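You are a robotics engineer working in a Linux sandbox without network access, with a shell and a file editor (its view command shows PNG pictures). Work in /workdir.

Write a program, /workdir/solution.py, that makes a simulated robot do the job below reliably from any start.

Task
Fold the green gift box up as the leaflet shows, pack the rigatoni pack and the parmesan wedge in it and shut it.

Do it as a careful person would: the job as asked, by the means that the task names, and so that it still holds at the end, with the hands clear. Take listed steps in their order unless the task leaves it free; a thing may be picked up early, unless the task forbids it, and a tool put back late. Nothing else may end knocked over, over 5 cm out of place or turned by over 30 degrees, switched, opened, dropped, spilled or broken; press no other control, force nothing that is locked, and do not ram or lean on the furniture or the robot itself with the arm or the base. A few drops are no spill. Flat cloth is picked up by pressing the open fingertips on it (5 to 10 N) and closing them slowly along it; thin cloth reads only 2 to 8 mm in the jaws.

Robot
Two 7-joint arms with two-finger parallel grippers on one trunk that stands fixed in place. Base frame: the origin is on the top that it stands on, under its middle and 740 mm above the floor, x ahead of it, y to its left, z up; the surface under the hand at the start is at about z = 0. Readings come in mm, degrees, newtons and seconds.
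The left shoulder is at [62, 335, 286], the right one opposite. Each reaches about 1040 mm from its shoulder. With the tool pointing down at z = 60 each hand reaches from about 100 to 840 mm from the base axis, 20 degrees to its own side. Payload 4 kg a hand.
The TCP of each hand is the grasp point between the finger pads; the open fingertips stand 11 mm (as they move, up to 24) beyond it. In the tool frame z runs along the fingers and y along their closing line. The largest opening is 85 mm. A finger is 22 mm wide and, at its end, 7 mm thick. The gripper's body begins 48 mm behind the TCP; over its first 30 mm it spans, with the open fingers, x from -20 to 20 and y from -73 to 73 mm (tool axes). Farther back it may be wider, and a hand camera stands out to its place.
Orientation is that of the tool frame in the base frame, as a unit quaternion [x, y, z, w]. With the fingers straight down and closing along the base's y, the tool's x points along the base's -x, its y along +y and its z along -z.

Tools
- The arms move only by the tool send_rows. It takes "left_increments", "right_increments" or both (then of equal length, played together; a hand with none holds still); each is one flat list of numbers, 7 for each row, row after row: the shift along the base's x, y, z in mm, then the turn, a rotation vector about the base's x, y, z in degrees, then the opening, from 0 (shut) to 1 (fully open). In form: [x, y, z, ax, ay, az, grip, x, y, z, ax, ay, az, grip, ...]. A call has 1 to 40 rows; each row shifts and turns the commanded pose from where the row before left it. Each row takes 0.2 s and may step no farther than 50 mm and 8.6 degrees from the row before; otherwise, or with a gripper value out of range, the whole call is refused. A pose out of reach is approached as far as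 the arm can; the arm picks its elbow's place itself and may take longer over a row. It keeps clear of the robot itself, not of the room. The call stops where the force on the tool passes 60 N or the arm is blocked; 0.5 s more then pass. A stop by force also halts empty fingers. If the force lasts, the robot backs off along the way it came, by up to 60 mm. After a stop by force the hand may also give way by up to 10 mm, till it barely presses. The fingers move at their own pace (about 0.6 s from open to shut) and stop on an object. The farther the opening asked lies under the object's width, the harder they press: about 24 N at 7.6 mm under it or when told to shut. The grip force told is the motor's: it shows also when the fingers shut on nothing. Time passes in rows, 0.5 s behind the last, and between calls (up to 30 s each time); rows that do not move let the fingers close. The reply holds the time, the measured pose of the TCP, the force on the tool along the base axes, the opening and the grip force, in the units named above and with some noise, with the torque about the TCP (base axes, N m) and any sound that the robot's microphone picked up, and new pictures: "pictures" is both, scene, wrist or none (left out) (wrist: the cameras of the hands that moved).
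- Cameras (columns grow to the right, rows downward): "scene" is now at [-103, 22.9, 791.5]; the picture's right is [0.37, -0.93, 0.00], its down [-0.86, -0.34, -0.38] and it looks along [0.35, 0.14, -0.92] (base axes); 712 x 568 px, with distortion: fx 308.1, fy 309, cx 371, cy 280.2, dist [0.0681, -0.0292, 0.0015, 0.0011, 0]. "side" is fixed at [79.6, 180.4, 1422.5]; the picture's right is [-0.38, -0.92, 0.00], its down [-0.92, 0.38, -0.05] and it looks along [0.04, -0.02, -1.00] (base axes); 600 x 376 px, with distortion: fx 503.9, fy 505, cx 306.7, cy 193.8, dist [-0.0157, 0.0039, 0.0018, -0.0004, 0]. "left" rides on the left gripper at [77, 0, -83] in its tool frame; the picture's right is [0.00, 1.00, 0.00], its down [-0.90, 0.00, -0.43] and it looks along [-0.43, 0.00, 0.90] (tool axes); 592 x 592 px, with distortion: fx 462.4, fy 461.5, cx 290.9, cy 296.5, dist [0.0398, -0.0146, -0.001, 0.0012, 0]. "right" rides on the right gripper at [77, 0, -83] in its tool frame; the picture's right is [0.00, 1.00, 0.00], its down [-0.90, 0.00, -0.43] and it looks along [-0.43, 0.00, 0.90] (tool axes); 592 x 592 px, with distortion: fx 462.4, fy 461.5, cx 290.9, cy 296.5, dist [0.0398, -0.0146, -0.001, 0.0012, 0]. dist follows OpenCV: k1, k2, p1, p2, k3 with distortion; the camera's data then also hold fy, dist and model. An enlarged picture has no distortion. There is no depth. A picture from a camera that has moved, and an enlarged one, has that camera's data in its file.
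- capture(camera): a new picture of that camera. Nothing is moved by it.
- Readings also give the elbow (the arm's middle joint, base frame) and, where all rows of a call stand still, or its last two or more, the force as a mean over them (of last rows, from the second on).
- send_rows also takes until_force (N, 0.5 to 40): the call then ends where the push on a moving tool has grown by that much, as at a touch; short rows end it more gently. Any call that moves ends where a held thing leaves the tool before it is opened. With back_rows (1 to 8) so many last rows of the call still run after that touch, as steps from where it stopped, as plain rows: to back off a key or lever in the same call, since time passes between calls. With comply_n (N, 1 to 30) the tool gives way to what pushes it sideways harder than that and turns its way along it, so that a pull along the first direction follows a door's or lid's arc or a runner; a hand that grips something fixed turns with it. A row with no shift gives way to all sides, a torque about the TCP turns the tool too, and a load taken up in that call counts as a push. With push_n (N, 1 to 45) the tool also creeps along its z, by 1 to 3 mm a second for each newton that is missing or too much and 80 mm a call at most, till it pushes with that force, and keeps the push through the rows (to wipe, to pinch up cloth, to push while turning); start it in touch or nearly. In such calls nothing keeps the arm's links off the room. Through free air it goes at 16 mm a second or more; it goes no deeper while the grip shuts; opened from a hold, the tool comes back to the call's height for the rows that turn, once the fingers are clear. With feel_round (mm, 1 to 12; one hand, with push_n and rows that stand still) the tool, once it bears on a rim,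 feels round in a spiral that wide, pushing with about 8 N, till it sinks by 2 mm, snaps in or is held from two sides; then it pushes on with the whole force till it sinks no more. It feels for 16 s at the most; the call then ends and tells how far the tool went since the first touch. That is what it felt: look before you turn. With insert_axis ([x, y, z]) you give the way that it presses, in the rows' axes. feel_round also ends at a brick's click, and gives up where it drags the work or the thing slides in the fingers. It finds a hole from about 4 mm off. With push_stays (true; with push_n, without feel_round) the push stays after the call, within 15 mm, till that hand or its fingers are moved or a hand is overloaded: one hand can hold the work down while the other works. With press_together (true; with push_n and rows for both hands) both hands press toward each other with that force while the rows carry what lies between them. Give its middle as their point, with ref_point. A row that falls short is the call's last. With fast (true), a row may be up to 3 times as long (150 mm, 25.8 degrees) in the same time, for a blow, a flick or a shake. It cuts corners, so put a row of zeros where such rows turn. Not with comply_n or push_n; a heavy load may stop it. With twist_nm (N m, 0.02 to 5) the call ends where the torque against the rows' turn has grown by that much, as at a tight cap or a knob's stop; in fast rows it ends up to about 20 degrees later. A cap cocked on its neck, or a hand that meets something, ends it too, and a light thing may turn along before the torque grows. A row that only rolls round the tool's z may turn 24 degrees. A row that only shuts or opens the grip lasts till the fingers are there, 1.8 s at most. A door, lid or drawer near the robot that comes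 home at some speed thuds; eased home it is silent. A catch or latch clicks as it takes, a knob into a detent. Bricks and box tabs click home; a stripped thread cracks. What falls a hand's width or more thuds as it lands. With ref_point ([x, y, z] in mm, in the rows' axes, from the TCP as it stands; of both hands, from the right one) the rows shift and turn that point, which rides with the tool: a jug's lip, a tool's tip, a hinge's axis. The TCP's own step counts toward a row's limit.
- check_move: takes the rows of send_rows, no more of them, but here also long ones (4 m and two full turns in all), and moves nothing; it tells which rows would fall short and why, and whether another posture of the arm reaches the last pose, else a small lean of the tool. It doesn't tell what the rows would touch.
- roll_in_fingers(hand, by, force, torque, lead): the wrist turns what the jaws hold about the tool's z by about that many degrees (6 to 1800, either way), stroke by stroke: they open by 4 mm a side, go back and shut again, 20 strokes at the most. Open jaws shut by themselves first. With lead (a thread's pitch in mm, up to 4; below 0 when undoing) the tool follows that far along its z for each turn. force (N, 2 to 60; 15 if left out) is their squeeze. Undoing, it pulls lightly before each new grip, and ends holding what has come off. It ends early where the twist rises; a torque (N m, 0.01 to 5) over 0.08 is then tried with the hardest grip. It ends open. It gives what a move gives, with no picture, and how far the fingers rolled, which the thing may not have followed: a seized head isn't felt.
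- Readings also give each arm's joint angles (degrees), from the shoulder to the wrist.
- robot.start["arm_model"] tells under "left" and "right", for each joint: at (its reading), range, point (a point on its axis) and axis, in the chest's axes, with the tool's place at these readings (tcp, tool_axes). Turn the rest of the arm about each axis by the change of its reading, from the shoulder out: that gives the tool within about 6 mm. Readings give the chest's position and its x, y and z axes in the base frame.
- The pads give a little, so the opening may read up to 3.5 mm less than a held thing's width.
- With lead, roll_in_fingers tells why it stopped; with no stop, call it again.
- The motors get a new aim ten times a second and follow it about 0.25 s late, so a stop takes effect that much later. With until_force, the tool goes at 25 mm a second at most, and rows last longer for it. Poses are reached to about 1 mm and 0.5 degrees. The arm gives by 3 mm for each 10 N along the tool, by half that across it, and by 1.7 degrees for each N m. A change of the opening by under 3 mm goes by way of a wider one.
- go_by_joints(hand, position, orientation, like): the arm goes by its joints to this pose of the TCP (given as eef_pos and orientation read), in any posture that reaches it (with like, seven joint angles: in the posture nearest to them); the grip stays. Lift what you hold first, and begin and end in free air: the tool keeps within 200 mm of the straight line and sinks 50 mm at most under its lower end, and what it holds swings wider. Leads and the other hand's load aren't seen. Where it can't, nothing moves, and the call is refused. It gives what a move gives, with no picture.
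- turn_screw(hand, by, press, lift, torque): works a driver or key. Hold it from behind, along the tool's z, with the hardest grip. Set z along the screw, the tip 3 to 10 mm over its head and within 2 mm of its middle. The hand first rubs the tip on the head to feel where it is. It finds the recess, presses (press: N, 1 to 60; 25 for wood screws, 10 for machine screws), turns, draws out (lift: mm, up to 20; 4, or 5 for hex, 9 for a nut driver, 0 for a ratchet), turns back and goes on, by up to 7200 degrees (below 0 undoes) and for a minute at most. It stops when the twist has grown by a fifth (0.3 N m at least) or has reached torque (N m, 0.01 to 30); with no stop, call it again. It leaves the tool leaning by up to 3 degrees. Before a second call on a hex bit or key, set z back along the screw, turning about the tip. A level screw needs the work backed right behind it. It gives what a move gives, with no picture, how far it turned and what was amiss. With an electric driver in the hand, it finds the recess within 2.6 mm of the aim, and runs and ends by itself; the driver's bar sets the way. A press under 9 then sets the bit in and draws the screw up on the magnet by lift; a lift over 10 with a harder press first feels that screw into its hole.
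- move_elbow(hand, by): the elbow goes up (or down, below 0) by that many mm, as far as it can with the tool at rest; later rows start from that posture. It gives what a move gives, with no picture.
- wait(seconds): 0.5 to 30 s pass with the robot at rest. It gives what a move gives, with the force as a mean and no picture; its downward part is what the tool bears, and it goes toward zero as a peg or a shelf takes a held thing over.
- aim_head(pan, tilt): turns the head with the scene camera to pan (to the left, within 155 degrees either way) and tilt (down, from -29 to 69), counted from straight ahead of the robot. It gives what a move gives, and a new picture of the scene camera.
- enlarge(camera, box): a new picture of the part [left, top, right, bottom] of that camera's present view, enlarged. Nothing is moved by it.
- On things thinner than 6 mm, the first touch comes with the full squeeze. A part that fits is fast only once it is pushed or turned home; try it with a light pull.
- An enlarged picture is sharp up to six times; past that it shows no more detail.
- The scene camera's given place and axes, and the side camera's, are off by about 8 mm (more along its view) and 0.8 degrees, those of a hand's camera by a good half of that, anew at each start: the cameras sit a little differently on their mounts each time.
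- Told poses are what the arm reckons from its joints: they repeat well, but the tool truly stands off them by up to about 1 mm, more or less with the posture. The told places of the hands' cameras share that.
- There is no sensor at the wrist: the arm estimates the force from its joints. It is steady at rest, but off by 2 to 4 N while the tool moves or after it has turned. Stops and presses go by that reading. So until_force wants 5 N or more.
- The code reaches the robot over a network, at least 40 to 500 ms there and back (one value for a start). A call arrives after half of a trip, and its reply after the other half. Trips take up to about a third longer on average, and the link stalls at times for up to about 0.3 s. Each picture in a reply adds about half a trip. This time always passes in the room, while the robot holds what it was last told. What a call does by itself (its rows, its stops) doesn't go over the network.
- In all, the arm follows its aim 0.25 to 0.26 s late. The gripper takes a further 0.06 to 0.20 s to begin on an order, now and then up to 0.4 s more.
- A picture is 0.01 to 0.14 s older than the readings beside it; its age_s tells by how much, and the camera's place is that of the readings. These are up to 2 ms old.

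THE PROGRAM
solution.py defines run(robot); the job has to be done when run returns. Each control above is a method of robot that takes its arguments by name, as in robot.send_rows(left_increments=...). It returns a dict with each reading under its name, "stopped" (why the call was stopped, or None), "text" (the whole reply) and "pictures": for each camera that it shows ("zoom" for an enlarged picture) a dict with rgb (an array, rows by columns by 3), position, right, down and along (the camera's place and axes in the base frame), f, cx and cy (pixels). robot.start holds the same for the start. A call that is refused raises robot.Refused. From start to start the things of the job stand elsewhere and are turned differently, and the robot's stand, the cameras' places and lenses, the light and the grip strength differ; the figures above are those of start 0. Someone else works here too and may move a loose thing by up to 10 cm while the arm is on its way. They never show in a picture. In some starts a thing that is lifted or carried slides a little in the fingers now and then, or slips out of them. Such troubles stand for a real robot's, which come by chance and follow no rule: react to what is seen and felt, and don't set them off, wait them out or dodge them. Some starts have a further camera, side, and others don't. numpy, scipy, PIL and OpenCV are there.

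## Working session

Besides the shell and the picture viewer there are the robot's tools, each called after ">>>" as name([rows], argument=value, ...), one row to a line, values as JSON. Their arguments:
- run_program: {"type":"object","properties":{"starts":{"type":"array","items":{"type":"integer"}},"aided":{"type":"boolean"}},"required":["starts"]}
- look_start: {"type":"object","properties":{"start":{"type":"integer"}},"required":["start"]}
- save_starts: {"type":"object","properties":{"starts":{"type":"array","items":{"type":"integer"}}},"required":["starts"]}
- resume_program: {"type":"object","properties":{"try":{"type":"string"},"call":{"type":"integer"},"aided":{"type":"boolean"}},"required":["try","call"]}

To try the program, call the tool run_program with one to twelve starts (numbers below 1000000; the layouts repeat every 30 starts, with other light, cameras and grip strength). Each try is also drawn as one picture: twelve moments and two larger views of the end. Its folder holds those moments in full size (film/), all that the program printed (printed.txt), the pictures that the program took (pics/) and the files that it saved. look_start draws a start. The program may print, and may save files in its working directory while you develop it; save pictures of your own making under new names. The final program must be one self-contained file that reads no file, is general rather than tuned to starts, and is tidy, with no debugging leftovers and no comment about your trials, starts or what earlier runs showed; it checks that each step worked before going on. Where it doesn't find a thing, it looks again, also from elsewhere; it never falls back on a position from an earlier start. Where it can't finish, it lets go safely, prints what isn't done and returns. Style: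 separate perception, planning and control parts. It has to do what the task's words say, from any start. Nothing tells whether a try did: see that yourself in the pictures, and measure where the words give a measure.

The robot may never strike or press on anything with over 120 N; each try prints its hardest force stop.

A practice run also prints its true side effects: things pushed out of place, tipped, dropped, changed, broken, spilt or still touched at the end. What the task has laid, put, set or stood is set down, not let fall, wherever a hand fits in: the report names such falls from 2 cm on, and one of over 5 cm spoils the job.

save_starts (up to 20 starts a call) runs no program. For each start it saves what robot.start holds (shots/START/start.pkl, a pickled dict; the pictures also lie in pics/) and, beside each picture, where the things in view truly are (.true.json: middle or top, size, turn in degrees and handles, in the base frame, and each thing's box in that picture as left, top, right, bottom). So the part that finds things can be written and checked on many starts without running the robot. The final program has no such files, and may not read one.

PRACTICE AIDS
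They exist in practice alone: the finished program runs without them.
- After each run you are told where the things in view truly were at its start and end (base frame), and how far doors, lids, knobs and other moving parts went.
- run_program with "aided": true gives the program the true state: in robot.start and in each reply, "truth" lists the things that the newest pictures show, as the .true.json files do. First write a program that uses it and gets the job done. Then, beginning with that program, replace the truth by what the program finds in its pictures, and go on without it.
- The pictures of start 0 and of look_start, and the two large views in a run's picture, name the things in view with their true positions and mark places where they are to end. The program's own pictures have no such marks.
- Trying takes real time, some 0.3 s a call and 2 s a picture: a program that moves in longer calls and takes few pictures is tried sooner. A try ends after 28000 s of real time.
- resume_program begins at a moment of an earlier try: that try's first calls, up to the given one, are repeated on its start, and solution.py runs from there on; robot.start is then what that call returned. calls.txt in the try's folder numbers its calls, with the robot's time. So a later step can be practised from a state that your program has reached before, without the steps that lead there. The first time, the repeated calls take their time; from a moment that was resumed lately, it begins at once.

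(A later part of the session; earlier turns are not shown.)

>>> run_program(starts=[185,198,206,208,188,190,200,204,202,187,181,193])

```text
start 185: the program ran to its end; ended at 1176 s after 477 calls; force stops 0; side effects: none; picture: runs/074_start185/film.png
truly, at the start (base frame, mm): green gift box middle [108.0, -162.0, 2.0], turned -76.0 degrees; rigatoni pack middle [198.0, 126.0, 10.0], turned 94.0 degrees; green gift box inside top [112.0, -162.0, 3.0], turned -76.0 degrees; parmesan wedge middle [285.0, -415.0, 9.0], turned -40.0 degrees; leaflet middle [503.0, -150.0, 133.0], turned -83.0 degrees; green gift box tuck flap middle [350.0, -103.0, 2.0], turned to -0.0 degrees (shut 90.0, open 0.0); green gift box left lid wing middle [249.0, -25.0, 2.0], turned to 0.0 degrees (shut 90.0, open 0.0); green gift box lid middle [272.0, -122.0, 2.0], turned to -0.0 degrees (shut 90.0, open 0.0); green gift box right lid wing middle [297.0, -219.0, 2.0], turned to 0.0 degrees (shut 90.0, open 0.0); green gift box left back ear middle [164.0, -37.0, 2.0], turned to 0.0 degrees (shut 90.0, open 0.0); green gift box back wall middle [191.0, -142.0, 2.0], turned to -0.0 degrees (shut 90.0, open 0.0); green gift box right back ear middle [216.0, -248.0, 2.0], turned to 0.0 degrees (shut 90.0, open 0.0)
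truly, at the end (base frame, mm): green gift box middle [301.0, 0.0, 2.0], turned -91.0 degrees; rigatoni pack middle [301.0, 0.0, 13.0], turned 88.0 degrees; green gift box inside top [305.0, -1.0, 3.0], turned -91.0 degrees; parmesan wedge middle [306.0, 18.0, 31.0], turned 88.0 degrees; green gift box left wall top middle [302.0, 85.0, 65.0], turned to 90.9 degrees (shut 90.0, open 0.0); green gift box right wall top middle [300.0, -86.0, 65.0], turned to 88.2 degrees (shut 90.0, open 0.0); green gift box left outer wall middle [302.0, 88.0, 33.0], turned to 89.6 degrees (shut 90.0, open 0.0); green gift box left front ear middle [271.0, 85.0, 32.0], turned to 89.5 degrees (shut 90.0, open 0.0); green gift box left lid wing middle [303.0, 74.0, 39.0], turned to 95.0 degrees (shut 90.0, open 0.0); green gift box left inner wall middle [302.0, 81.0, 33.0], turned to 88.4 degrees (shut 90.0, open 0.0); green gift box left back ear middle [331.0, 84.0, 31.0], turned to 89.5 degrees (shut 90.0, open 0.0); green gift box right outer wall middle [299.0, -89.0, 33.0], turned to 89.6 degrees (shut 90.0, open 0.0); green gift box right lid wing middle [301.0, -75.0, 39.0], turned to 95.2 degrees (shut 90.0, open 0.0); green gift box right front ear middle [269.0, -85.0, 32.0], turned to 89.5 degrees (shut 90.0, open 0.0); green gift box right inner wall middle [300.0, -82.0, 34.0], turned to 91.1 degrees (shut 90.0, open 0.0); green gift box right back ear middle [329.0, -86.0, 31.0], turned to 89.5 degrees (shut 90.0, open 0.0)
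truly, parts that move: green gift box tuck flap turns from 90 (shut) to 0 (open) degrees: -0 at the start, -5.9 to 118.8 on the way, 88.3 at the end; green gift box left lid wing turns from 90 (shut) to 0 (open) degrees: 0 at the start, 0 to 159.7 on the way, 95 at the end; green gift box lid turns from 90 (shut) to 0 (open) degrees: -0 at the start, -43 to 91.3 on the way, 91.3 at the end; green gift box right lid wing turns from 90 (shut) to 0 (open) degrees: 0 at the start, -1.4 to 159.9 on the way, 95.2 at the end; green gift box left back ear turns from 90 (shut) to 0 (open) degrees: 0 at the start, -30.9 to 147.8 on the way, 89.5 at the end; green gift box back wall turns from 90 (shut) to 0 (open) degrees: -0 at the start, -0.1 to 149 on the way, 91.2 at the end; green gift box right back ear turns from 90 (shut) to 0 (open) degrees: 0 at the start, -30.9 to 147.4 on the way, 89.5 at the end; green gift box left inner wall turns from 90 (shut) to 0 (open) degrees: 0 at the start, -0.1 to 137.2 on the way, 88.4 at the end
The box is folded, packed and shut.

start 198: the program ran to its end; ended at 1122 s after 449 calls; force stops 0; side effects: none; picture: runs/074_start198/film.png
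truly, at the start (base frame, mm): green gift box middle [110.0, -117.0, 2.0], turned -88.0 degrees; rigatoni pack middle [177.0, 226.0, 10.0], turned -142.0 degrees; green gift box inside top [114.0, -117.0, 3.0], turned -88.0 degrees; parmesan wedge middle [292.0, -472.0, 9.0], turned -169.0 degrees; green gift box tuck flap middle [359.0, -109.0, 2.0], turned to -0.0 degrees (shut 90.0, open 0.0); green gift box left lid wing middle [276.0, -11.0, 2.0], turned to 0.0 degrees (shut 90.0, open 0.0); leaflet middle [519.0, -194.0, 133.0], turned -92.0 degrees; green gift box lid middle [279.0, -112.0, 2.0], turned to -0.0 degrees (shut 90.0, open 0.0); green gift box left back ear middle [190.0, -6.0, 2.0], turned to 0.0 degrees (shut 90.0, open 0.0); green gift box back wall middle [196.0, -114.0, 2.0], turned to -0.0 degrees (shut 90.0, open 0.0); green gift box right lid wing middle [283.0, -212.0, 2.0], turned to 0.0 degrees (shut 90.0, open 0.0); green gift box left outer wall middle [106.0, 3.0, 2.0], turned to -0.0 degrees (shut 90.0, open 0.0); green gift box right back ear middle [198.0, -223.0, 2.0], turned to 0.0 degrees (shut 90.0, open 0.0); green gift box left wall top middle [105.0, 38.0, 2.0], turned to 0.0 degrees (shut 90.0, open 0.0); green gift box left inner wall middle [104.0, 72.0, 2.0], turned to 0.0 degrees (shut 90.0, open 0.0); green gift box right outer wall middle [114.0, -237.0, 2.0], turned to -0.0 degrees (shut 90.0, open 0.0)
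truly, at the end (base frame, mm): green gift box middle [295.0, -5.0, 2.0], turned -89.0 degrees; rigatoni pack middle [294.0, -4.0, 13.0], turned 92.0 degrees; green gift box inside top [299.0, -5.0, 3.0], turned -89.0 degrees; parmesan wedge middle [298.0, -11.0, 31.0], turned -88.0 degrees; green gift box left wall top middle [293.0, 80.0, 64.0], turned to 91.0 degrees (shut 90.0, open 0.0); green gift box right wall top middle [297.0, -90.0, 64.0], turned to 91.0 degrees (shut 90.0, open 0.0); green gift box left outer wall middle [293.0, 84.0, 33.0], turned to 89.6 degrees (shut 90.0, open 0.0); green gift box left lid wing middle [294.0, 71.0, 39.0], turned to 93.7 degrees (shut 90.0, open 0.0); green gift box left front ear middle [262.0, 80.0, 32.0], turned to 89.5 degrees (shut 90.0, open 0.0); green gift box left inner wall middle [293.0, 77.0, 33.0], turned to 88.3 degrees (shut 90.0, open 0.0); green gift box left back ear middle [322.0, 81.0, 31.0], turned to 89.5 degrees (shut 90.0, open 0.0); green gift box right outer wall middle [297.0, -93.0, 33.0], turned to 89.6 degrees (shut 90.0, open 0.0); green gift box right front ear middle [266.0, -91.0, 32.0], turned to 89.5 degrees (shut 90.0, open 0.0); green gift box right lid wing middle [298.0, -80.0, 39.0], turned to 95.3 degrees (shut 90.0, open 0.0); green gift box right inner wall middle [297.0, -86.0, 33.0], turned to 88.3 degrees (shut 90.0, open 0.0); green gift box right back ear middle [327.0, -89.0, 31.0], turned to 89.5 degrees (shut 90.0, open 0.0)
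truly, parts that move: green gift box tuck flap turns from 90 (shut) to 0 (open) degrees: -0 at the start, -7.4 to 117.7 on the way, 88.3 at the end; green gift box left lid wing turns from 90 (shut) to 0 (open) degrees: 0 at the start, 0 to 157.6 on the way, 93.7 at the end; green gift box lid turns from 90 (shut) to 0 (open) degrees: -0 at the start, -41.8 to 91.3 on the way, 91.3 at the end; green gift box left back ear turns from 90 (shut) to 0 (open) degrees: 0 at the start, -27.8 to 146.2 on the way, 89.5 at the end; green gift box back wall turns from 90 (shut) to 0 (open) degrees: -0 at the start, -0.1 to 148.2 on the way, 91.2 at the end; green gift box right lid wing turns from 90 (shut) to 0 (open) degrees: 0 at the start, -0.3 to 160.5 on the way, 95.3 at the end; green gift box left outer wall turns from 90 (shut) to 0 (open) degrees: -0 at the start, -0.1 to 90.5 on the way, 89.6 at the end; green gift box right back ear turns from 90 (shut) to 0 (open) degrees: 0 at the start, -27.8 to 145.4 on the way, 89.5 at the end
The box is folded, packed and shut.

start 206: the program ran to its end; ended at 1212 s after 465 calls; force stops 0; side effects: none; picture: runs/074_start206/film.png
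truly, at the start (base frame, mm): green gift box middle [65.0, -173.0, 2.0], turned -86.0 degrees; rigatoni pack middle [395.0, 155.0, 10.0], turned 17.0 degrees; green gift box inside top [69.0, -173.0, 3.0], turned -86.0 degrees; parmesan wedge middle [262.0, -402.0, 9.0], turned 26.0 degrees; leaflet middle [505.0, -201.0, 133.0], turned -85.0 degrees; green gift box tuck flap middle [314.0, -154.0, 2.0], turned to -0.0 degrees (shut 90.0, open 0.0); green gift box left lid wing middle [227.0, -60.0, 2.0], turned to 0.0 degrees (shut 90.0, open 0.0); green gift box lid middle [234.0, -160.0, 2.0], turned to -0.0 degrees (shut 90.0, open 0.0); green gift box left back ear middle [141.0, -58.0, 2.0], turned to 0.0 degrees (shut 90.0, open 0.0); green gift box back wall middle [150.0, -167.0, 2.0], turned to -0.0 degrees (shut 90.0, open 0.0); green gift box right lid wing middle [242.0, -260.0, 2.0], turned to 0.0 degrees (shut 90.0, open 0.0); green gift box left outer wall middle [56.0, -53.0, 2.0], turned to -0.0 degrees (shut 90.0, open 0.0); green gift box left wall top middle [53.0, -19.0, 2.0], turned to 0.0 degrees (shut 90.0, open 0.0); green gift box left inner wall middle [51.0, 16.0, 2.0], turned to 0.0 degrees (shut 90.0, open 0.0); green gift box right back ear middle [157.0, -275.0, 2.0], turned to 0.0 degrees (shut 90.0, open 0.0)
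truly, at the end (base frame, mm): green gift box middle [301.0, -2.0, 2.0], turned -91.0 degrees; rigatoni pack middle [303.0, 0.0, 13.0], turned 90.0 degrees; green gift box inside top [305.0, -2.0, 3.0], turned -91.0 degrees; parmesan wedge middle [306.0, 17.0, 31.0], turned 90.0 degrees; green gift box left wall top middle [302.0, 84.0, 64.0], turned to 93.0 degrees (shut 90.0, open 0.0); green gift box right wall top middle [300.0, -87.0, 65.0], turned to 88.4 degrees (shut 90.0, open 0.0); green gift box left outer wall middle [302.0, 87.0, 33.0], turned to 89.6 degrees (shut 90.0, open 0.0); green gift box left front ear middle [272.0, 84.0, 32.0], turned to 89.5 degrees (shut 90.0, open 0.0); green gift box left lid wing middle [303.0, 74.0, 39.0], turned to 93.8 degrees (shut 90.0, open 0.0); green gift box left inner wall middle [302.0, 80.0, 33.0], turned to 86.4 degrees (shut 90.0, open 0.0); green gift box left back ear middle [332.0, 83.0, 31.0], turned to 89.5 degrees (shut 90.0, open 0.0); green gift box right outer wall middle [300.0, -90.0, 33.0], turned to 89.6 degrees (shut 90.0, open 0.0); green gift box right lid wing middle [301.0, -76.0, 39.0], turned to 95.2 degrees (shut 90.0, open 0.0); green gift box right front ear middle [269.0, -86.0, 32.0], turned to 89.5 degrees (shut 90.0, open 0.0); green gift box right inner wall middle [300.0, -83.0, 34.0], turned to 91.0 degrees (shut 90.0, open 0.0); leaflet middle [505.0, -201.0, 133.0], turned -85.0 degrees
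truly, parts that move: green gift box tuck flap turns from 90 (shut) to 0 (open) degrees: -0 at the start, -7.4 to 121.7 on the way, 88.3 at the end; green gift box left lid wing turns from 90 (shut) to 0 (open) degrees: 0 at the start, -0.1 to 157.4 on the way, 93.8 at the end; green gift box lid turns from 90 (shut) to 0 (open) degrees: -0 at the start, -43.3 to 91.3 on the way, 91.3 at the end; green gift box left back ear turns from 90 (shut) to 0 (open) degrees: 0 at the start, -28.4 to 146 on the way, 89.5 at the end; green gift box back wall turns from 90 (shut) to 0 (open) degrees: -0 at the start, -0.1 to 148.4 on the way, 91.2 at the end; green gift box right lid wing turns from 90 (shut) to 0 (open) degrees: 0 at the start, -1.7 to 159.8 on the way, 95.2 at the end; green gift box left outer wall turns from 90 (shut) to 0 (open) degrees: -0 at the start, -0.1 to 90.5 on the way, 89.6 at the end; green gift box left wall top turns from 90 (shut) to 0 (open) degrees: 0 at the start, 0 to 94.4 on the way, 93 at the end
The box is folded, packed and shut.

start 208: the program ran to its end; ended at 1164 s after 456 calls; force stops 0; side effects: none; picture: runs/074_start208/film.png
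truly, at the start (base frame, mm): green gift box middle [91.0, -164.0, 2.0], turned -76.0 degrees; rigatoni pack middle [400.0, 57.0, 10.0], turned -6.0 degrees; green gift box inside top [95.0, -163.0, 3.0], turned -76.0 degrees; parmesan wedge middle [254.0, -401.0, 9.0], turned -39.0 degrees; green gift box tuck flap middle [334.0, -104.0, 2.0], turned to -0.0 degrees (shut 90.0, open 0.0); leaflet middle [531.0, -246.0, 133.0], turned -89.0 degrees; green gift box lid middle [256.0, -123.0, 2.0], turned to -0.0 degrees (shut 90.0, open 0.0); green gift box left lid wing middle [232.0, -26.0, 2.0], turned to 0.0 degrees (shut 90.0, open 0.0); green gift box right lid wing middle [280.0, -220.0, 2.0], turned to 0.0 degrees (shut 90.0, open 0.0); green gift box back wall middle [175.0, -143.0, 2.0], turned to -0.0 degrees (shut 90.0, open 0.0); green gift box left back ear middle [147.0, -38.0, 2.0], turned to 0.0 degrees (shut 90.0, open 0.0); green gift box right back ear middle [199.0, -249.0, 2.0], turned to 0.0 degrees (shut 90.0, open 0.0)
truly, at the end (base frame, mm): green gift box middle [292.0, -2.0, 2.0], turned -90.0 degrees; rigatoni pack middle [296.0, -3.0, 13.0], turned 89.0 degrees; green gift box inside top [296.0, -2.0, 3.0], turned -90.0 degrees; parmesan wedge middle [299.0, 16.0, 31.0], turned 89.0 degrees; green gift box left wall top middle [292.0, 83.0, 64.0], turned to 91.5 degrees (shut 90.0, open 0.0); green gift box right wall top middle [292.0, -87.0, 65.0], turned to 89.3 degrees (shut 90.0, open 0.0); green gift box left outer wall middle [292.0, 87.0, 33.0], turned to 89.6 degrees (shut 90.0, open 0.0); green gift box left lid wing middle [293.0, 73.0, 39.0], turned to 94.6 degrees (shut 90.0, open 0.0); green gift box left front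 ear middle [261.0, 83.0, 32.0], turned to 89.5 degrees (shut 90.0, open 0.0); green gift box left inner wall middle [292.0, 80.0, 33.0], turned to 87.8 degrees (shut 90.0, open 0.0); green gift box left back ear middle [321.0, 83.0, 31.0], turned to 89.5 degrees (shut 90.0, open 0.0); green gift box right outer wall middle [292.0, -90.0, 33.0], turned to 89.6 degrees (shut 90.0, open 0.0); green gift box right lid wing middle [293.0, -77.0, 39.0], turned to 94.7 degrees (shut 90.0, open 0.0); green gift box right front ear middle [261.0, -87.0, 32.0], turned to 89.5 degrees (shut 90.0, open 0.0); green gift box right inner wall middle [292.0, -83.0, 34.0], turned to 90.1 degrees (shut 90.0, open 0.0); green gift box right back ear middle [321.0, -87.0, 31.0], turned to 89.5 degrees (shut 90.0, open 0.0)
truly, parts that move: green gift box tuck flap turns from 90 (shut) to 0 (open) degrees: -0 at the start, -8 to 120.3 on the way, 88.3 at the end; green gift box lid turns from 90 (shut) to 0 (open) degrees: -0 at the start, -42.1 to 91.3 on the way, 91.3 at the end; green gift box left lid wing turns from 90 (shut) to 0 (open) degrees: 0 at the start, 0 to 158.8 on the way, 94.6 at the end; green gift box right lid wing turns from 90 (shut) to 0 (open) degrees: 0 at the start, -3.6 to 159.3 on the way, 94.7 at the end; green gift box back wall turns from 90 (shut) to 0 (open) degrees: -0 at the start, -0.1 to 148.1 on the way, 91.2 at the end; green gift box left back ear turns from 90 (shut) to 0 (open) degrees: 0 at the start, -27.8 to 149.3 on the way, 89.5 at the end; green gift box right back ear turns from 90 (shut) to 0 (open) degrees: 0 at the start, -27.8 to 148.7 on the way, 89.5 at the end; green gift box left inner wall turns from 90 (shut) to 0 (open) degrees: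 0 at the start, 0 to 134.6 on the way, 87.8 at the end
The box is folded, packed and shut.

start 188: the program ran to its end; ended at 1209 s after 498 calls; force stops 0; side effects: none; picture: runs/074_start188/film.png
truly, at the start (base frame, mm): green gift box middle [38.0, 162.0, 2.0], turned -101.0 degrees; rigatoni pack middle [193.0, 416.0, 10.0], turned 119.0 degrees; green gift box inside top [41.0, 162.0, 3.0], turned -101.0 degrees; parmesan wedge middle [143.0, -113.0, 9.0], turned -157.0 degrees; leaflet middle [466.0, 205.0, 133.0], turned -88.0 degrees; green gift box tuck flap middle [282.0, 113.0, 2.0], turned to -0.0 degrees (shut 90.0, open 0.0); green gift box lid middle [204.0, 129.0, 2.0], turned to -0.0 degrees (shut 90.0, open 0.0); green gift box right lid wing middle [184.0, 31.0, 2.0], turned to 0.0 degrees (shut 90.0, open 0.0); green gift box left lid wing middle [224.0, 227.0, 2.0], turned to 0.0 degrees (shut 90.0, open 0.0); green gift box back wall middle [122.0, 145.0, 2.0], turned to -0.0 degrees (shut 90.0, open 0.0); green gift box right back ear middle [98.0, 39.0, 2.0], turned to 0.0 degrees (shut 90.0, open 0.0); green gift box left back ear middle [142.0, 252.0, 2.0], turned to 0.0 degrees (shut 90.0, open 0.0)
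truly, at the end (base frame, mm): green gift box middle [282.0, -2.0, 2.0], turned -91.0 degrees; rigatoni pack middle [284.0, -5.0, 13.0], turned 89.0 degrees; green gift box inside top [286.0, -2.0, 3.0], turned -91.0 degrees; parmesan wedge middle [286.0, -11.0, 31.0], turned -92.0 degrees; green gift box left wall top middle [283.0, 83.0, 65.0], turned to 90.2 degrees (shut 90.0, open 0.0); green gift box right wall top middle [281.0, -87.0, 65.0], turned to 87.4 degrees (shut 90.0, open 0.0); green gift box left outer wall middle [283.0, 87.0, 33.0], turned to 89.6 degrees (shut 90.0, open 0.0); leaflet middle [466.0, 205.0, 133.0], turned -88.0 degrees; green gift box left lid wing middle [284.0, 73.0, 39.0], turned to 94.1 degrees (shut 90.0, open 0.0); green gift box left inner wall middle [283.0, 79.0, 34.0], turned to 89.2 degrees (shut 90.0, open 0.0); green gift box left front ear middle [252.0, 83.0, 32.0], turned to 89.5 degrees (shut 90.0, open 0.0); green gift box left back ear middle [312.0, 83.0, 31.0], turned to 89.5 degrees (shut 90.0, open 0.0); green gift box right outer wall middle [281.0, -91.0, 33.0], turned to 89.6 degrees (shut 90.0, open 0.0); green gift box right lid wing middle [282.0, -77.0, 39.0], turned to 94.4 degrees (shut 90.0, open 0.0); green gift box right inner wall middle [281.0, -83.0, 34.0], turned to 92.0 degrees (shut 90.0, open 0.0); green gift box right front ear middle [250.0, -87.0, 32.0], turned to 89.5 degrees (shut 90.0, open 0.0)
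truly, parts that move: green gift box tuck flap turns from 90 (shut) to 0 (open) degrees: -0 at the start, -6.3 to 118.8 on the way, 88.3 at the end; green gift box lid turns from 90 (shut) to 0 (open) degrees: -0 at the start, -43.4 to 91.3 on the way, 91.3 at the end; green gift box right lid wing turns from 90 (shut) to 0 (open) degrees: 0 at the start, 0 to 158.9 on the way, 94.4 at the end; green gift box left lid wing turns from 90 (shut) to 0 (open) degrees: 0 at the start, 0 to 158.8 on the way, 94.1 at the end; green gift box back wall turns from 90 (shut) to 0 (open) degrees: -0 at the start, -0.1 to 149.3 on the way, 91.2 at the end; green gift box right back ear turns from 90 (shut) to 0 (open) degrees: 0 at the start, -32.4 to 148 on the way, 89.5 at the end; green gift box left back ear turns from 90 (shut) to 0 (open) degrees: 0 at the start, -32.4 to 143.9 on the way, 89.5 at the end; green gift box left outer wall turns from 90 (shut) to 0 (open) degrees: -0 at the start, -5 to 90.5 on the way, 89.6 at the end
The box is folded, packed and shut.

start 190: the program ran to its end; ended at 1310 s after 486 calls; force stops 0; side effects: none; picture: runs/074_start190/film.png
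truly, at the start (base frame, mm): green gift box middle [47.0, 159.0, 2.0], turned -85.0 degrees; rigatoni pack middle [186.0, 439.0, 10.0], turned 18.0 degrees; green gift box inside top [51.0, 159.0, 3.0], turned -85.0 degrees; parmesan wedge middle [281.0, -80.0, 9.0], turned -31.0 degrees; leaflet middle [473.0, 143.0, 133.0], turned -88.0 degrees; green gift box right lid wing middle [224.0, 74.0, 2.0], turned to 0.0 degrees (shut 90.0, open 0.0); green gift box tuck flap middle [295.0, 180.0, 2.0], turned to -0.0 degrees (shut 90.0, open 0.0); green gift box lid middle [216.0, 173.0, 2.0], turned to -0.0 degrees (shut 90.0, open 0.0); green gift box right back ear middle [140.0, 58.0, 2.0], turned to 0.0 degrees (shut 90.0, open 0.0); green gift box back wall middle [132.0, 166.0, 2.0], turned to -0.0 degrees (shut 90.0, open 0.0); green gift box right inner wall middle [63.0, -30.0, 2.0], turned to 0.0 degrees (shut 90.0, open 0.0); green gift box right wall top middle [60.0, 5.0, 2.0], turned to 0.0 degrees (shut 90.0, open 0.0); green gift box left lid wing middle [207.0, 273.0, 2.0], turned to 0.0 degrees (shut 90.0, open 0.0); green gift box right outer wall middle [57.0, 39.0, 2.0], turned to -0.0 degrees (shut 90.0, open 0.0); green gift box left back ear middle [121.0, 274.0, 2.0], turned to 0.0 degrees (shut 90.0, open 0.0)
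truly, at the end (base frame, mm): green gift box middle [292.0, -1.0, 2.0], turned -90.0 degrees; rigatoni pack middle [293.0, -1.0, 13.0], turned -89.0 degrees; green gift box inside top [296.0, -1.0, 3.0], turned -90.0 degrees; parmesan wedge middle [295.0, 15.0, 31.0], turned 91.0 degrees; green gift box left wall top middle [292.0, 84.0, 64.0], turned to 91.9 degrees (shut 90.0, open 0.0); green gift box right wall top middle [293.0, -86.0, 65.0], turned to 89.0 degrees (shut 90.0, open 0.0); green gift box left outer wall middle [292.0, 87.0, 33.0], turned to 89.6 degrees (shut 90.0, open 0.0); green gift box left lid wing middle [293.0, 74.0, 39.0], turned to 94.0 degrees (shut 90.0, open 0.0); green gift box left front ear middle [261.0, 84.0, 32.0], turned to 89.5 degrees (shut 90.0, open 0.0); green gift box left inner wall middle [292.0, 80.0, 33.0], turned to 87.4 degrees (shut 90.0, open 0.0); green gift box left back ear middle [322.0, 84.0, 31.0], turned to 89.5 degrees (shut 90.0, open 0.0); green gift box right outer wall middle [293.0, -90.0, 33.0], turned to 89.6 degrees (shut 90.0, open 0.0); green gift box right lid wing middle [294.0, -76.0, 39.0], turned to 95.0 degrees (shut 90.0, open 0.0); green gift box right front ear middle [262.0, -86.0, 32.0], turned to 89.5 degrees (shut 90.0, open 0.0); green gift box right inner wall middle [293.0, -83.0, 34.0], turned to 90.3 degrees (shut 90.0, open 0.0); leaflet middle [473.0, 143.0, 133.0], turned -88.0 degrees
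truly, parts that move: green gift box right lid wing turns from 90 (shut) to 0 (open) degrees: 0 at the start, 0 to 159.8 on the way, 95 at the end; green gift box tuck flap turns from 90 (shut) to 0 (open) degrees: -0 at the start, -6.8 to 121.6 on the way, 88.3 at the end; green gift box lid turns from 90 (shut) to 0 (open) degrees: -0 at the start, -42.6 to 91.3 on the way, 91.3 at the end; green gift box right back ear turns from 90 (shut) to 0 (open) degrees: 0 at the start, -28.3 to 148.5 on the way, 89.5 at the end; green gift box back wall turns from 90 (shut) to 0 (open) degrees: -0 at the start, -0.1 to 148.4 on the way, 91.2 at the end; green gift box right inner wall turns from 90 (shut) to 0 (open) degrees: 0 at the start, 0 to 137.1 on the way, 90.3 at the end; green gift box right wall top turns from 90 (shut) to 0 (open) degrees: 0 at the start, 0 to 91.3 on the way, 89 at the end; green gift box left lid wing turns from 90 (shut) to 0 (open) degrees: 0 at the start, -1.5 to 158.5 on the way, 94 at the end
The box is folded, packed and shut.

start 200: the program ran to its end; ended at 1280 s after 487 calls; force stops 0; side effects: none; picture: runs/074_start200/film.png
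truly, at the start (base frame, mm): green gift box middle [35.0, 166.0, 2.0], turned -63.0 degrees; rigatoni pack middle [206.0, 456.0, 10.0], turned 115.0 degrees; green gift box inside top [39.0, 168.0, 3.0], turned -63.0 degrees; parmesan wedge middle [304.0, -52.0, 9.0], turned -62.0 degrees; leaflet middle [472.0, 250.0, 133.0], turned -89.0 degrees; green gift box right lid wing middle [232.0, 154.0, 2.0], turned to 0.0 degrees (shut 90.0, open 0.0); green gift box right back ear middle [159.0, 107.0, 2.0], turned to 0.0 degrees (shut 90.0, open 0.0); green gift box tuck flap middle [257.0, 279.0, 2.0], turned to -0.0 degrees (shut 90.0, open 0.0); green gift box right inner wall middle [121.0, -2.0, 2.0], turned to 0.0 degrees (shut 90.0, open 0.0); green gift box right wall top middle [105.0, 28.0, 2.0], turned to 0.0 degrees (shut 90.0, open 0.0); green gift box lid middle [186.0, 243.0, 2.0], turned to -0.0 degrees (shut 90.0, open 0.0); green gift box right outer wall middle [89.0, 59.0, 2.0], turned to -0.0 degrees (shut 90.0, open 0.0); green gift box back wall middle [111.0, 205.0, 2.0], turned to -0.0 degrees (shut 90.0, open 0.0)
truly, at the end (base frame, mm): green gift box middle [285.0, 0.0, 2.0], turned -90.0 degrees; rigatoni pack middle [284.0, 2.0, 13.0], turned 89.0 degrees; green gift box inside top [289.0, 0.0, 3.0], turned -90.0 degrees; parmesan wedge middle [288.0, -11.0, 31.0], turned -91.0 degrees; green gift box left wall top middle [285.0, 85.0, 65.0], turned to 90.0 degrees (shut 90.0, open 0.0); green gift box right wall top middle [285.0, -85.0, 65.0], turned to 88.4 degrees (shut 90.0, open 0.0); green gift box left outer wall middle [285.0, 89.0, 33.0], turned to 89.6 degrees (shut 90.0, open 0.0); green gift box left lid wing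 middle [286.0, 75.0, 39.0], turned to 95.4 degrees (shut 90.0, open 0.0); green gift box left inner wall middle [285.0, 81.0, 34.0], turned to 89.3 degrees (shut 90.0, open 0.0); green gift box left front ear middle [254.0, 85.0, 32.0], turned to 89.5 degrees (shut 90.0, open 0.0); green gift box left back ear middle [314.0, 85.0, 31.0], turned to 89.5 degrees (shut 90.0, open 0.0); leaflet middle [472.0, 250.0, 133.0], turned -89.0 degrees; green gift box right outer wall middle [285.0, -89.0, 33.0], turned to 89.6 degrees (shut 90.0, open 0.0); green gift box right lid wing middle [286.0, -76.0, 39.0], turned to 93.5 degrees (shut 90.0, open 0.0); green gift box right inner wall middle [285.0, -81.0, 34.0], turned to 90.9 degrees (shut 90.0, open 0.0); green gift box right front ear middle [255.0, -85.0, 32.0], turned to 89.5 degrees (shut 90.0, open 0.0)
truly, parts that move: green gift box right lid wing turns from 90 (shut) to 0 (open) degrees: 0 at the start, -1.4 to 156.9 on the way, 93.5 at the end; green gift box right back ear turns from 90 (shut) to 0 (open) degrees: 0 at the start, -27.8 to 146.8 on the way, 89.5 at the end; green gift box tuck flap turns from 90 (shut) to 0 (open) degrees: -0 at the start, -7.6 to 118.7 on the way, 88.3 at the end; green gift box right inner wall turns from 90 (shut) to 0 (open) degrees: 0 at the start, 0 to 138.3 on the way, 90.9 at the end; green gift box right wall top turns from 90 (shut) to 0 (open) degrees: 0 at the start, -0.8 to 90.5 on the way, 88.4 at the end; green gift box lid turns from 90 (shut) to 0 (open) degrees: -0 at the start, -41.6 to 91.3 on the way, 91.3 at the end; green gift box right outer wall turns from 90 (shut) to 0 (open) degrees: -0 at the start, -4.2 to 90.4 on the way, 89.6 at the end; green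 gift box back wall turns from 90 (shut) to 0 (open) degrees: -0 at the start, -0.1 to 148.1 on the way, 91.2 at the end
The box is folded, packed and shut.

start 204: the program ran to its end; ended at 1401 s after 528 calls; force stops 0; side effects: none; picture: runs/074_start204/film.png
truly, at the start (base frame, mm): green gift box middle [48.0, 167.0, 2.0], turned -58.0 degrees; rigatoni pack middle [318.0, 478.0, 10.0], turned 77.0 degrees; green gift box inside top [51.0, 169.0, 3.0], turned -58.0 degrees; parmesan wedge middle [306.0, -4.0, 9.0], turned 88.0 degrees; leaflet middle [468.0, 176.0, 133.0], turned -85.0 degrees; green gift box right lid wing middle [245.0, 171.0, 2.0], turned to 0.0 degrees (shut 90.0, open 0.0); green gift box right back ear middle [177.0, 119.0, 2.0], turned to 0.0 degrees (shut 90.0, open 0.0); green gift box right inner wall middle [148.0, 6.0, 2.0], turned to 0.0 degrees (shut 90.0, open 0.0); green gift box right wall top middle [130.0, 35.0, 2.0], turned to 0.0 degrees (shut 90.0, open 0.0); green gift box right outer wall middle [111.0, 65.0, 2.0], turned to -0.0 degrees (shut 90.0, open 0.0); green gift box tuck flap middle [260.0, 298.0, 2.0], turned to -0.0 degrees (shut 90.0, open 0.0); green gift box lid middle [192.0, 256.0, 2.0], turned to -0.0 degrees (shut 90.0, open 0.0); green gift box back wall middle [120.0, 212.0, 2.0], turned to -0.0 degrees (shut 90.0, open 0.0); green gift box right front ear middle [34.0, 30.0, 2.0], turned to -0.0 degrees (shut 90.0, open 0.0)
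truly, at the end (base frame, mm): green gift box middle [283.0, -1.0, 2.0], turned -91.0 degrees; rigatoni pack middle [286.0, -3.0, 13.0], turned -90.0 degrees; green gift box inside top [287.0, -1.0, 3.0], turned -91.0 degrees; parmesan wedge middle [287.0, 13.0, 31.0], turned 89.0 degrees; green gift box left wall top middle [284.0, 84.0, 65.0], turned to 90.5 degrees (shut 90.0, open 0.0); green gift box right wall top middle [282.0, -87.0, 65.0], turned to 84.9 degrees (shut 90.0, open 0.0); green gift box left outer wall middle [284.0, 87.0, 33.0], turned to 89.6 degrees (shut 90.0, open 0.0); green gift box left lid wing middle [285.0, 74.0, 39.0], turned to 94.4 degrees (shut 90.0, open 0.0); green gift box left inner wall middle [284.0, 80.0, 34.0], turned to 88.8 degrees (shut 90.0, open 0.0); leaflet middle [468.0, 176.0, 133.0], turned -85.0 degrees; green gift box left front ear middle [254.0, 84.0, 32.0], turned to 89.5 degrees (shut 90.0, open 0.0); green gift box left back ear middle [314.0, 83.0, 31.0], turned to 89.5 degrees (shut 90.0, open 0.0); green gift box right outer wall middle [282.0, -90.0, 33.0], turned to 89.6 degrees (shut 90.0, open 0.0); green gift box right lid wing middle [283.0, -77.0, 39.0], turned to 94.5 degrees (shut 90.0, open 0.0); green gift box right inner wall middle [282.0, -83.0, 34.0], turned to 94.4 degrees (shut 90.0, open 0.0); green gift box right front ear middle [252.0, -86.0, 32.0], turned to 89.5 degrees (shut 90.0, open 0.0)
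truly, parts that move: green gift box right lid wing turns from 90 (shut) to 0 (open) degrees: 0 at the start, -0.9 to 159 on the way, 94.5 at the end; green gift box right back ear turns from 90 (shut) to 0 (open) degrees: 0 at the start, -32.4 to 148.7 on the way, 89.4 at the end; green gift box right inner wall turns from 90 (shut) to 0 (open) degrees: 0 at the start, 0 to 137.1 on the way, 94.4 at the end; green gift box right wall top turns from 90 (shut) to 0 (open) degrees: 0 at the start, -0.8 to 87.3 on the way, 84.9 at the end; green gift box right outer wall turns from 90 (shut) to 0 (open) degrees: -0 at the start, -5.1 to 90.4 on the way, 89.6 at the end; green gift box tuck flap turns from 90 (shut) to 0 (open) degrees: -0 at the start, -5.4 to 121.7 on the way, 88.3 at the end; green gift box lid turns from 90 (shut) to 0 (open) degrees: -0 at the start, -44.1 to 91.4 on the way, 91.3 at the end; green gift box back wall turns from 90 (shut) to 0 (open) degrees: -0 at the start, -0.1 to 149.3 on the way, 91.2 at the end
pack the parmesan wedge: stopped in row 9 (right hand): the held thing left the tool; the commanded pose is now the measured one
The box is folded, packed and shut.

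start 202: the program ran to its end; ended at 1219 s after 470 calls; force stops 0; side effects: none; picture: runs/074_start202/film.png
truly, at the start (base frame, mm): green gift box middle [135.0, 137.0, 2.0], turned -108.0 degrees; rigatoni pack middle [195.0, 451.0, 10.0], turned -147.0 degrees; green gift box inside top [139.0, 136.0, 3.0], turned -108.0 degrees; parmesan wedge middle [144.0, -143.0, 9.0], turned 147.0 degrees; leaflet middle [533.0, 152.0, 133.0], turned -90.0 degrees; green gift box tuck flap middle [373.0, 62.0, 2.0], turned to -0.0 degrees (shut 90.0, open 0.0); green gift box lid middle [297.0, 86.0, 2.0], turned to -0.0 degrees (shut 90.0, open 0.0); green gift box left lid wing middle [327.0, 182.0, 2.0], turned to 0.0 degrees (shut 90.0, open 0.0); green gift box right lid wing middle [267.0, -9.0, 2.0], turned to 0.0 degrees (shut 90.0, open 0.0); green gift box back wall middle [217.0, 111.0, 2.0], turned to -0.0 degrees (shut 90.0, open 0.0); green gift box left back ear middle [248.0, 216.0, 2.0], turned to 0.0 degrees (shut 90.0, open 0.0); green gift box right back ear middle [182.0, 8.0, 2.0], turned to 0.0 degrees (shut 90.0, open 0.0); green gift box left inner wall middle [192.0, 318.0, 2.0], turned to 0.0 degrees (shut 90.0, open 0.0); green gift box left outer wall middle [171.0, 252.0, 2.0], turned to -0.0 degrees (shut 90.0, open 0.0); green gift box left wall top middle [182.0, 285.0, 2.0], turned to 0.0 degrees (shut 90.0, open 0.0)
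truly, at the end (base frame, mm): green gift box middle [303.0, 0.0, 2.0], turned -91.0 degrees; rigatoni pack middle [302.0, -2.0, 13.0], turned 88.0 degrees; green gift box inside top [307.0, 0.0, 3.0], turned -91.0 degrees; parmesan wedge middle [308.0, -10.0, 31.0], turned -90.0 degrees; green gift box left wall top middle [304.0, 85.0, 64.0], turned to 92.9 degrees (shut 90.0, open 0.0); green gift box right wall top middle [302.0, -85.0, 65.0], turned to 87.8 degrees (shut 90.0, open 0.0); green gift box left outer wall middle [304.0, 88.0, 33.0], turned to 89.6 degrees (shut 90.0, open 0.0); green gift box left front ear middle [273.0, 85.0, 32.0], turned to 89.5 degrees (shut 90.0, open 0.0); green gift box left lid wing middle [305.0, 75.0, 39.0], turned to 94.3 degrees (shut 90.0, open 0.0); green gift box left inner wall middle [304.0, 81.0, 33.0], turned to 86.4 degrees (shut 90.0, open 0.0); green gift box left back ear middle [333.0, 85.0, 31.0], turned to 89.5 degrees (shut 90.0, open 0.0); green gift box right outer wall middle [302.0, -89.0, 33.0], turned to 89.6 degrees (shut 90.0, open 0.0); green gift box right front ear middle [271.0, -85.0, 32.0], turned to 89.5 degrees (shut 90.0, open 0.0); green gift box right lid wing middle [303.0, -76.0, 39.0], turned to 94.1 degrees (shut 90.0, open 0.0); green gift box right inner wall middle [302.0, -82.0, 34.0], turned to 91.6 degrees (shut 90.0, open 0.0); green gift box right back ear middle [332.0, -86.0, 31.0], turned to 89.5 degrees (shut 90.0, open 0.0)
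truly, parts that move: green gift box tuck flap turns from 90 (shut) to 0 (open) degrees: -0 at the start, -8.4 to 119.2 on the way, 88.3 at the end; green gift box lid turns from 90 (shut) to 0 (open) degrees: -0 at the start, -43.2 to 91.3 on the way, 91.3 at the end; green gift box left lid wing turns from 90 (shut) to 0 (open) degrees: 0 at the start, -8.4 to 159 on the way, 94.3 at the end; green gift box right lid wing turns from 90 (shut) to 0 (open) degrees: 0 at the start, 0 to 157.9 on the way, 94.1 at the end; green gift box back wall turns from 90 (shut) to 0 (open) degrees: -0 at the start, -0.1 to 147.5 on the way, 91.2 at the end; green gift box left back ear turns from 90 (shut) to 0 (open) degrees: 0 at the start, -27.3 to 145.3 on the way, 89.5 at the end; green gift box right back ear turns from 90 (shut) to 0 (open) degrees: 0 at the start, -27.3 to 146.8 on the way, 89.5 at the end; green gift box left inner wall turns from 90 (shut) to 0 (open) degrees: 0 at the start, 0 to 140.1 on the way, 86.4 at the end
The box is folded, packed and shut.

start 187: the program ran to its end; ended at 1237 s after 476 calls; force stops 0; side effects: none; picture: runs/074_start187/film.png
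truly, at the start (base frame, mm): green gift box middle [80.0, 157.0, 2.0], turned -91.0 degrees; rigatoni pack middle [180.0, 429.0, 10.0], turned 73.0 degrees; green gift box inside top [84.0, 157.0, 3.0], turned -91.0 degrees; parmesan wedge middle [362.0, -162.0, 9.0], turned -107.0 degrees; leaflet middle [519.0, 221.0, 133.0], turned -91.0 degrees; green gift box tuck flap middle [330.0, 154.0, 2.0], turned to -0.0 degrees (shut 90.0, open 0.0); green gift box right lid wing middle [248.0, 55.0, 2.0], turned to 0.0 degrees (shut 90.0, open 0.0); green gift box lid middle [250.0, 155.0, 2.0], turned to -0.0 degrees (shut 90.0, open 0.0); green gift box right back ear middle [163.0, 47.0, 2.0], turned to 0.0 degrees (shut 90.0, open 0.0); green gift box left lid wing middle [252.0, 255.0, 2.0], turned to 0.0 degrees (shut 90.0, open 0.0); green gift box back wall middle [166.0, 156.0, 2.0], turned to -0.0 degrees (shut 90.0, open 0.0); green gift box left inner wall middle [83.0, 347.0, 2.0], turned to 0.0 degrees (shut 90.0, open 0.0); green gift box left back ear middle [166.0, 265.0, 2.0], turned to 0.0 degrees (shut 90.0, open 0.0); green gift box right outer wall middle [78.0, 37.0, 2.0], turned to -0.0 degrees (shut 90.0, open 0.0); green gift box right wall top middle [78.0, 3.0, 2.0], turned to 0.0 degrees (shut 90.0, open 0.0); green gift box right inner wall middle [77.0, -32.0, 2.0], turned to 0.0 degrees (shut 90.0, open 0.0)
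truly, at the end (base frame, mm): green gift box middle [301.0, -1.0, 2.0], turned -90.0 degrees; rigatoni pack middle [300.0, -3.0, 13.0], turned -90.0 degrees; green gift box inside top [305.0, -1.0, 3.0], turned -90.0 degrees; parmesan wedge middle [306.0, -9.0, 31.0], turned -89.0 degrees; green gift box left wall top middle [301.0, 84.0, 65.0], turned to 90.9 degrees (shut 90.0, open 0.0); green gift box right wall top middle [300.0, -87.0, 65.0], turned to 87.4 degrees (shut 90.0, open 0.0); green gift box left outer wall middle [301.0, 87.0, 33.0], turned to 89.6 degrees (shut 90.0, open 0.0); green gift box left front ear middle [271.0, 84.0, 32.0], turned to 89.5 degrees (shut 90.0, open 0.0); green gift box left lid wing middle [302.0, 74.0, 39.0], turned to 94.6 degrees (shut 90.0, open 0.0); green gift box left inner wall middle [301.0, 80.0, 33.0], turned to 88.4 degrees (shut 90.0, open 0.0); green gift box left back ear middle [331.0, 83.0, 31.0], turned to 89.5 degrees (shut 90.0, open 0.0); green gift box right outer wall middle [300.0, -90.0, 33.0], turned to 89.6 degrees (shut 90.0, open 0.0); green gift box right front ear middle [269.0, -86.0, 32.0], turned to 89.5 degrees (shut 90.0, open 0.0); green gift box right lid wing middle [301.0, -77.0, 39.0], turned to 94.9 degrees (shut 90.0, open 0.0); green gift box right inner wall middle [300.0, -83.0, 34.0], turned to 91.9 degrees (shut 90.0, open 0.0); green gift box right back ear middle [330.0, -87.0, 31.0], turned to 89.5 degrees (shut 90.0, open 0.0)
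truly, parts that move: green gift box tuck flap turns from 90 (shut) to 0 (open) degrees: -0 at the start, -7.2 to 117.2 on the way, 88.3 at the end; green gift box right lid wing turns from 90 (shut) to 0 (open) degrees: 0 at the start, 0 to 159.3 on the way, 94.9 at the end; green gift box lid turns from 90 (shut) to 0 (open) degrees: -0 at the start, -42 to 91.3 on the way, 91.3 at the end; green gift box right back ear turns from 90 (shut) to 0 (open) degrees: 0 at the start, -30.2 to 147.6 on the way, 89.5 at the end; green gift box left lid wing turns from 90 (shut) to 0 (open) degrees: 0 at the start, 0 to 159.1 on the way, 94.6 at the end; green gift box back wall turns from 90 (shut) to 0 (open) degrees: -0 at the start, -0.1 to 148.8 on the way, 91.2 at the end; green gift box left inner wall turns from 90 (shut) to 0 (open) degrees: 0 at the start, 0 to 139.2 on the way, 88.4 at the end; green gift box left back ear turns from 90 (shut) to 0 (open) degrees: 0 at the start, -30.2 to 144.9 on the way, 89.5 at the end
The box is folded, packed and shut.

start 181: the program ran to its end; ended at 1166 s after 474 calls; force stops 0; side effects: none; picture: runs/074_start181/film.png
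truly, at the start (base frame, mm): green gift box middle [120.0, 131.0, 2.0], turned -100.0 degrees; rigatoni pack middle [305.0, 305.0, 10.0], turned -30.0 degrees; green gift box inside top [124.0, 131.0, 3.0], turned -100.0 degrees; parmesan wedge middle [346.0, -131.0, 9.0], turned -43.0 degrees; leaflet middle [506.0, 148.0, 133.0], turned -88.0 degrees; green gift box tuck flap middle [365.0, 86.0, 2.0], turned to -0.0 degrees (shut 90.0, open 0.0); green gift box lid middle [286.0, 101.0, 2.0], turned to -0.0 degrees (shut 90.0, open 0.0); green gift box right lid wing middle [268.0, 2.0, 2.0], turned to 0.0 degrees (shut 90.0, open 0.0); green gift box left lid wing middle [305.0, 199.0, 2.0], turned to 0.0 degrees (shut 90.0, open 0.0); green gift box back wall middle [204.0, 116.0, 2.0], turned to -0.0 degrees (shut 90.0, open 0.0); green gift box right back ear middle [183.0, 9.0, 2.0], turned to 0.0 degrees (shut 90.0, open 0.0); green gift box left back ear middle [222.0, 223.0, 2.0], turned to 0.0 degrees (shut 90.0, open 0.0); green gift box right outer wall middle [98.0, 13.0, 2.0], turned to -0.0 degrees (shut 90.0, open 0.0); green gift box right wall top middle [92.0, -21.0, 2.0], turned to 0.0 degrees (shut 90.0, open 0.0); green gift box left outer wall middle [141.0, 249.0, 2.0], turned to -0.0 degrees (shut 90.0, open 0.0); green gift box right inner wall middle [85.0, -55.0, 2.0], turned to 0.0 degrees (shut 90.0, open 0.0)
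truly, at the end (base frame, mm): green gift box middle [299.0, 1.0, 2.0], turned -87.0 degrees; rigatoni pack middle [299.0, 0.0, 13.0], turned -89.0 degrees; green gift box inside top [303.0, 1.0, 3.0], turned -87.0 degrees; parmesan wedge middle [304.0, -10.0, 31.0], turned -88.0 degrees; green gift box left wall top middle [295.0, 86.0, 64.0], turned to 92.8 degrees (shut 90.0, open 0.0); green gift box right wall top middle [303.0, -84.0, 65.0], turned to 90.5 degrees (shut 90.0, open 0.0); green gift box left outer wall middle [295.0, 90.0, 33.0], turned to 89.6 degrees (shut 90.0, open 0.0); green gift box left lid wing middle [297.0, 76.0, 39.0], turned to 94.8 degrees (shut 90.0, open 0.0); green gift box left front ear middle [265.0, 85.0, 32.0], turned to 89.5 degrees (shut 90.0, open 0.0); green gift box left inner wall middle [295.0, 82.0, 33.0], turned to 86.5 degrees (shut 90.0, open 0.0); green gift box left back ear middle [325.0, 87.0, 31.0], turned to 89.5 degrees (shut 90.0, open 0.0); green gift box right outer wall middle [303.0, -87.0, 33.0], turned to 89.6 degrees (shut 90.0, open 0.0); green gift box right front ear middle [272.0, -85.0, 32.0], turned to 89.5 degrees (shut 90.0, open 0.0); green gift box right lid wing middle [303.0, -74.0, 39.0], turned to 94.1 degrees (shut 90.0, open 0.0); green gift box right inner wall middle [303.0, -80.0, 34.0], turned to 88.8 degrees (shut 90.0, open 0.0); green gift box right back ear middle [332.0, -83.0, 31.0], turned to 89.5 degrees (shut 90.0, open 0.0)
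truly, parts that move: green gift box tuck flap turns from 90 (shut) to 0 (open) degrees: -0 at the start, -7.6 to 117.9 on the way, 88.3 at the end; green gift box lid turns from 90 (shut) to 0 (open) degrees: -0 at the start, -42.2 to 91.3 on the way, 91.3 at the end; green gift box right lid wing turns from 90 (shut) to 0 (open) degrees: 0 at the start, 0 to 158.7 on the way, 94.1 at the end; green gift box left lid wing turns from 90 (shut) to 0 (open) degrees: 0 at the start, -8.9 to 159.4 on the way, 94.8 at the end; green gift box back wall turns from 90 (shut) to 0 (open) degrees: -0 at the start, -0.1 to 147.3 on the way, 91.2 at the end; green gift box right back ear turns from 90 (shut) to 0 (open) degrees: 0 at the start, -26.6 to 146.8 on the way, 89.5 at the end; green gift box left back ear turns from 90 (shut) to 0 (open) degrees: 0 at the start, -26.6 to 146.6 on the way, 89.5 at the end; green gift box right outer wall turns from 90 (shut) to 0 (open) degrees: -0 at the start, -0.1 to 90.5 on the way, 89.6 at the end
The box is folded, packed and shut.

start 193: the program ran to its end; ended at 1176 s after 458 calls; force stops 0; side effects: none; picture: runs/074_start193/film.png
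truly, at the start (base frame, mm): green gift box middle [123.0, 89.0, 2.0], turned -87.0 degrees; rigatoni pack middle [312.0, 318.0, 10.0], turned -93.0 degrees; green gift box inside top [127.0, 89.0, 3.0], turned -87.0 degrees; parmesan wedge middle [240.0, -366.0, 9.0], turned -131.0 degrees; leaflet middle [504.0, 54.0, 133.0], turned -88.0 degrees; green gift box right lid wing middle [297.0, -2.0, 2.0], turned to 0.0 degrees (shut 90.0, open 0.0); green gift box tuck flap middle [372.0, 102.0, 2.0], turned to -0.0 degrees (shut 90.0, open 0.0); green gift box left lid wing middle [287.0, 198.0, 2.0], turned to 0.0 degrees (shut 90.0, open 0.0); green gift box lid middle [292.0, 98.0, 2.0], turned to -0.0 degrees (shut 90.0, open 0.0); green gift box right back ear middle [212.0, -15.0, 2.0], turned to 0.0 degrees (shut 90.0, open 0.0); green gift box left back ear middle [201.0, 202.0, 2.0], turned to 0.0 degrees (shut 90.0, open 0.0); green gift box back wall middle [208.0, 93.0, 2.0], turned to -0.0 degrees (shut 90.0, open 0.0); green gift box right wall top middle [130.0, -66.0, 2.0], turned to 0.0 degrees (shut 90.0, open 0.0); green gift box right inner wall middle [132.0, -100.0, 2.0], turned to 0.0 degrees (shut 90.0, open 0.0); green gift box left wall top middle [115.0, 244.0, 2.0], turned to 0.0 degrees (shut 90.0, open 0.0); green gift box left outer wall middle [117.0, 209.0, 2.0], turned to -0.0 degrees (shut 90.0, open 0.0)
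truly, at the end (base frame, mm): green gift box middle [301.0, 0.0, 2.0], turned -91.0 degrees; rigatoni pack middle [304.0, -3.0, 13.0], turned -91.0 degrees; green gift box inside top [305.0, 0.0, 3.0], turned -91.0 degrees; parmesan wedge middle [305.0, -9.0, 31.0], turned -91.0 degrees; green gift box left wall top middle [302.0, 85.0, 65.0], turned to 90.3 degrees (shut 90.0, open 0.0); green gift box right wall top middle [301.0, -86.0, 65.0], turned to 88.4 degrees (shut 90.0, open 0.0); green gift box left outer wall middle [302.0, 88.0, 33.0], turned to 89.6 degrees (shut 90.0, open 0.0); green gift box left front ear middle [271.0, 85.0, 32.0], turned to 89.5 degrees (shut 90.0, open 0.0); green gift box left lid wing middle [303.0, 75.0, 39.0], turned to 94.2 degrees (shut 90.0, open 0.0); green gift box left inner wall middle [302.0, 81.0, 34.0], turned to 89.1 degrees (shut 90.0, open 0.0); green gift box left back ear middle [332.0, 84.0, 31.0], turned to 89.5 degrees (shut 90.0, open 0.0); green gift box right outer wall middle [301.0, -89.0, 33.0], turned to 89.6 degrees (shut 90.0, open 0.0); green gift box right lid wing middle [302.0, -76.0, 39.0], turned to 94.6 degrees (shut 90.0, open 0.0); green gift box right front ear middle [270.0, -85.0, 32.0], turned to 89.5 degrees (shut 90.0, open 0.0); green gift box right inner wall middle [301.0, -82.0, 34.0], turned to 90.9 degrees (shut 90.0, open 0.0); green gift box right back ear middle [330.0, -86.0, 31.0], turned to 89.5 degrees (shut 90.0, open 0.0)
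truly, parts that move: green gift box right lid wing turns from 90 (shut) to 0 (open) degrees: 0 at the start, 0 to 158.8 on the way, 94.6 at the end; green gift box tuck flap turns from 90 (shut) to 0 (open) degrees: -0 at the start, -7.2 to 120.6 on the way, 88.3 at the end; green gift box left lid wing turns from 90 (shut) to 0 (open) degrees: 0 at the start, -8.5 to 158.3 on the way, 94.2 at the end; green gift box lid turns from 90 (shut) to 0 (open) degrees: -0 at the start, -41.6 to 91.3 on the way, 91.3 at the end; green gift box right back ear turns from 90 (shut) to 0 (open) degrees: 0 at the start, -28.4 to 146 on the way, 89.5 at the end; green gift box left back ear turns from 90 (shut) to 0 (open) degrees: 0 at the start, -28.4 to 145.3 on the way, 89.5 at the end; green gift box back wall turns from 90 (shut) to 0 (open) degrees: -0 at the start, -0.1 to 148.4 on the way, 91.2 at the end; green gift box right wall top turns from 90 (shut) to 0 (open) degrees: 0 at the start, 0 to 90.6 on the way, 88.4 at the end
The box is folded, packed and shut.
```

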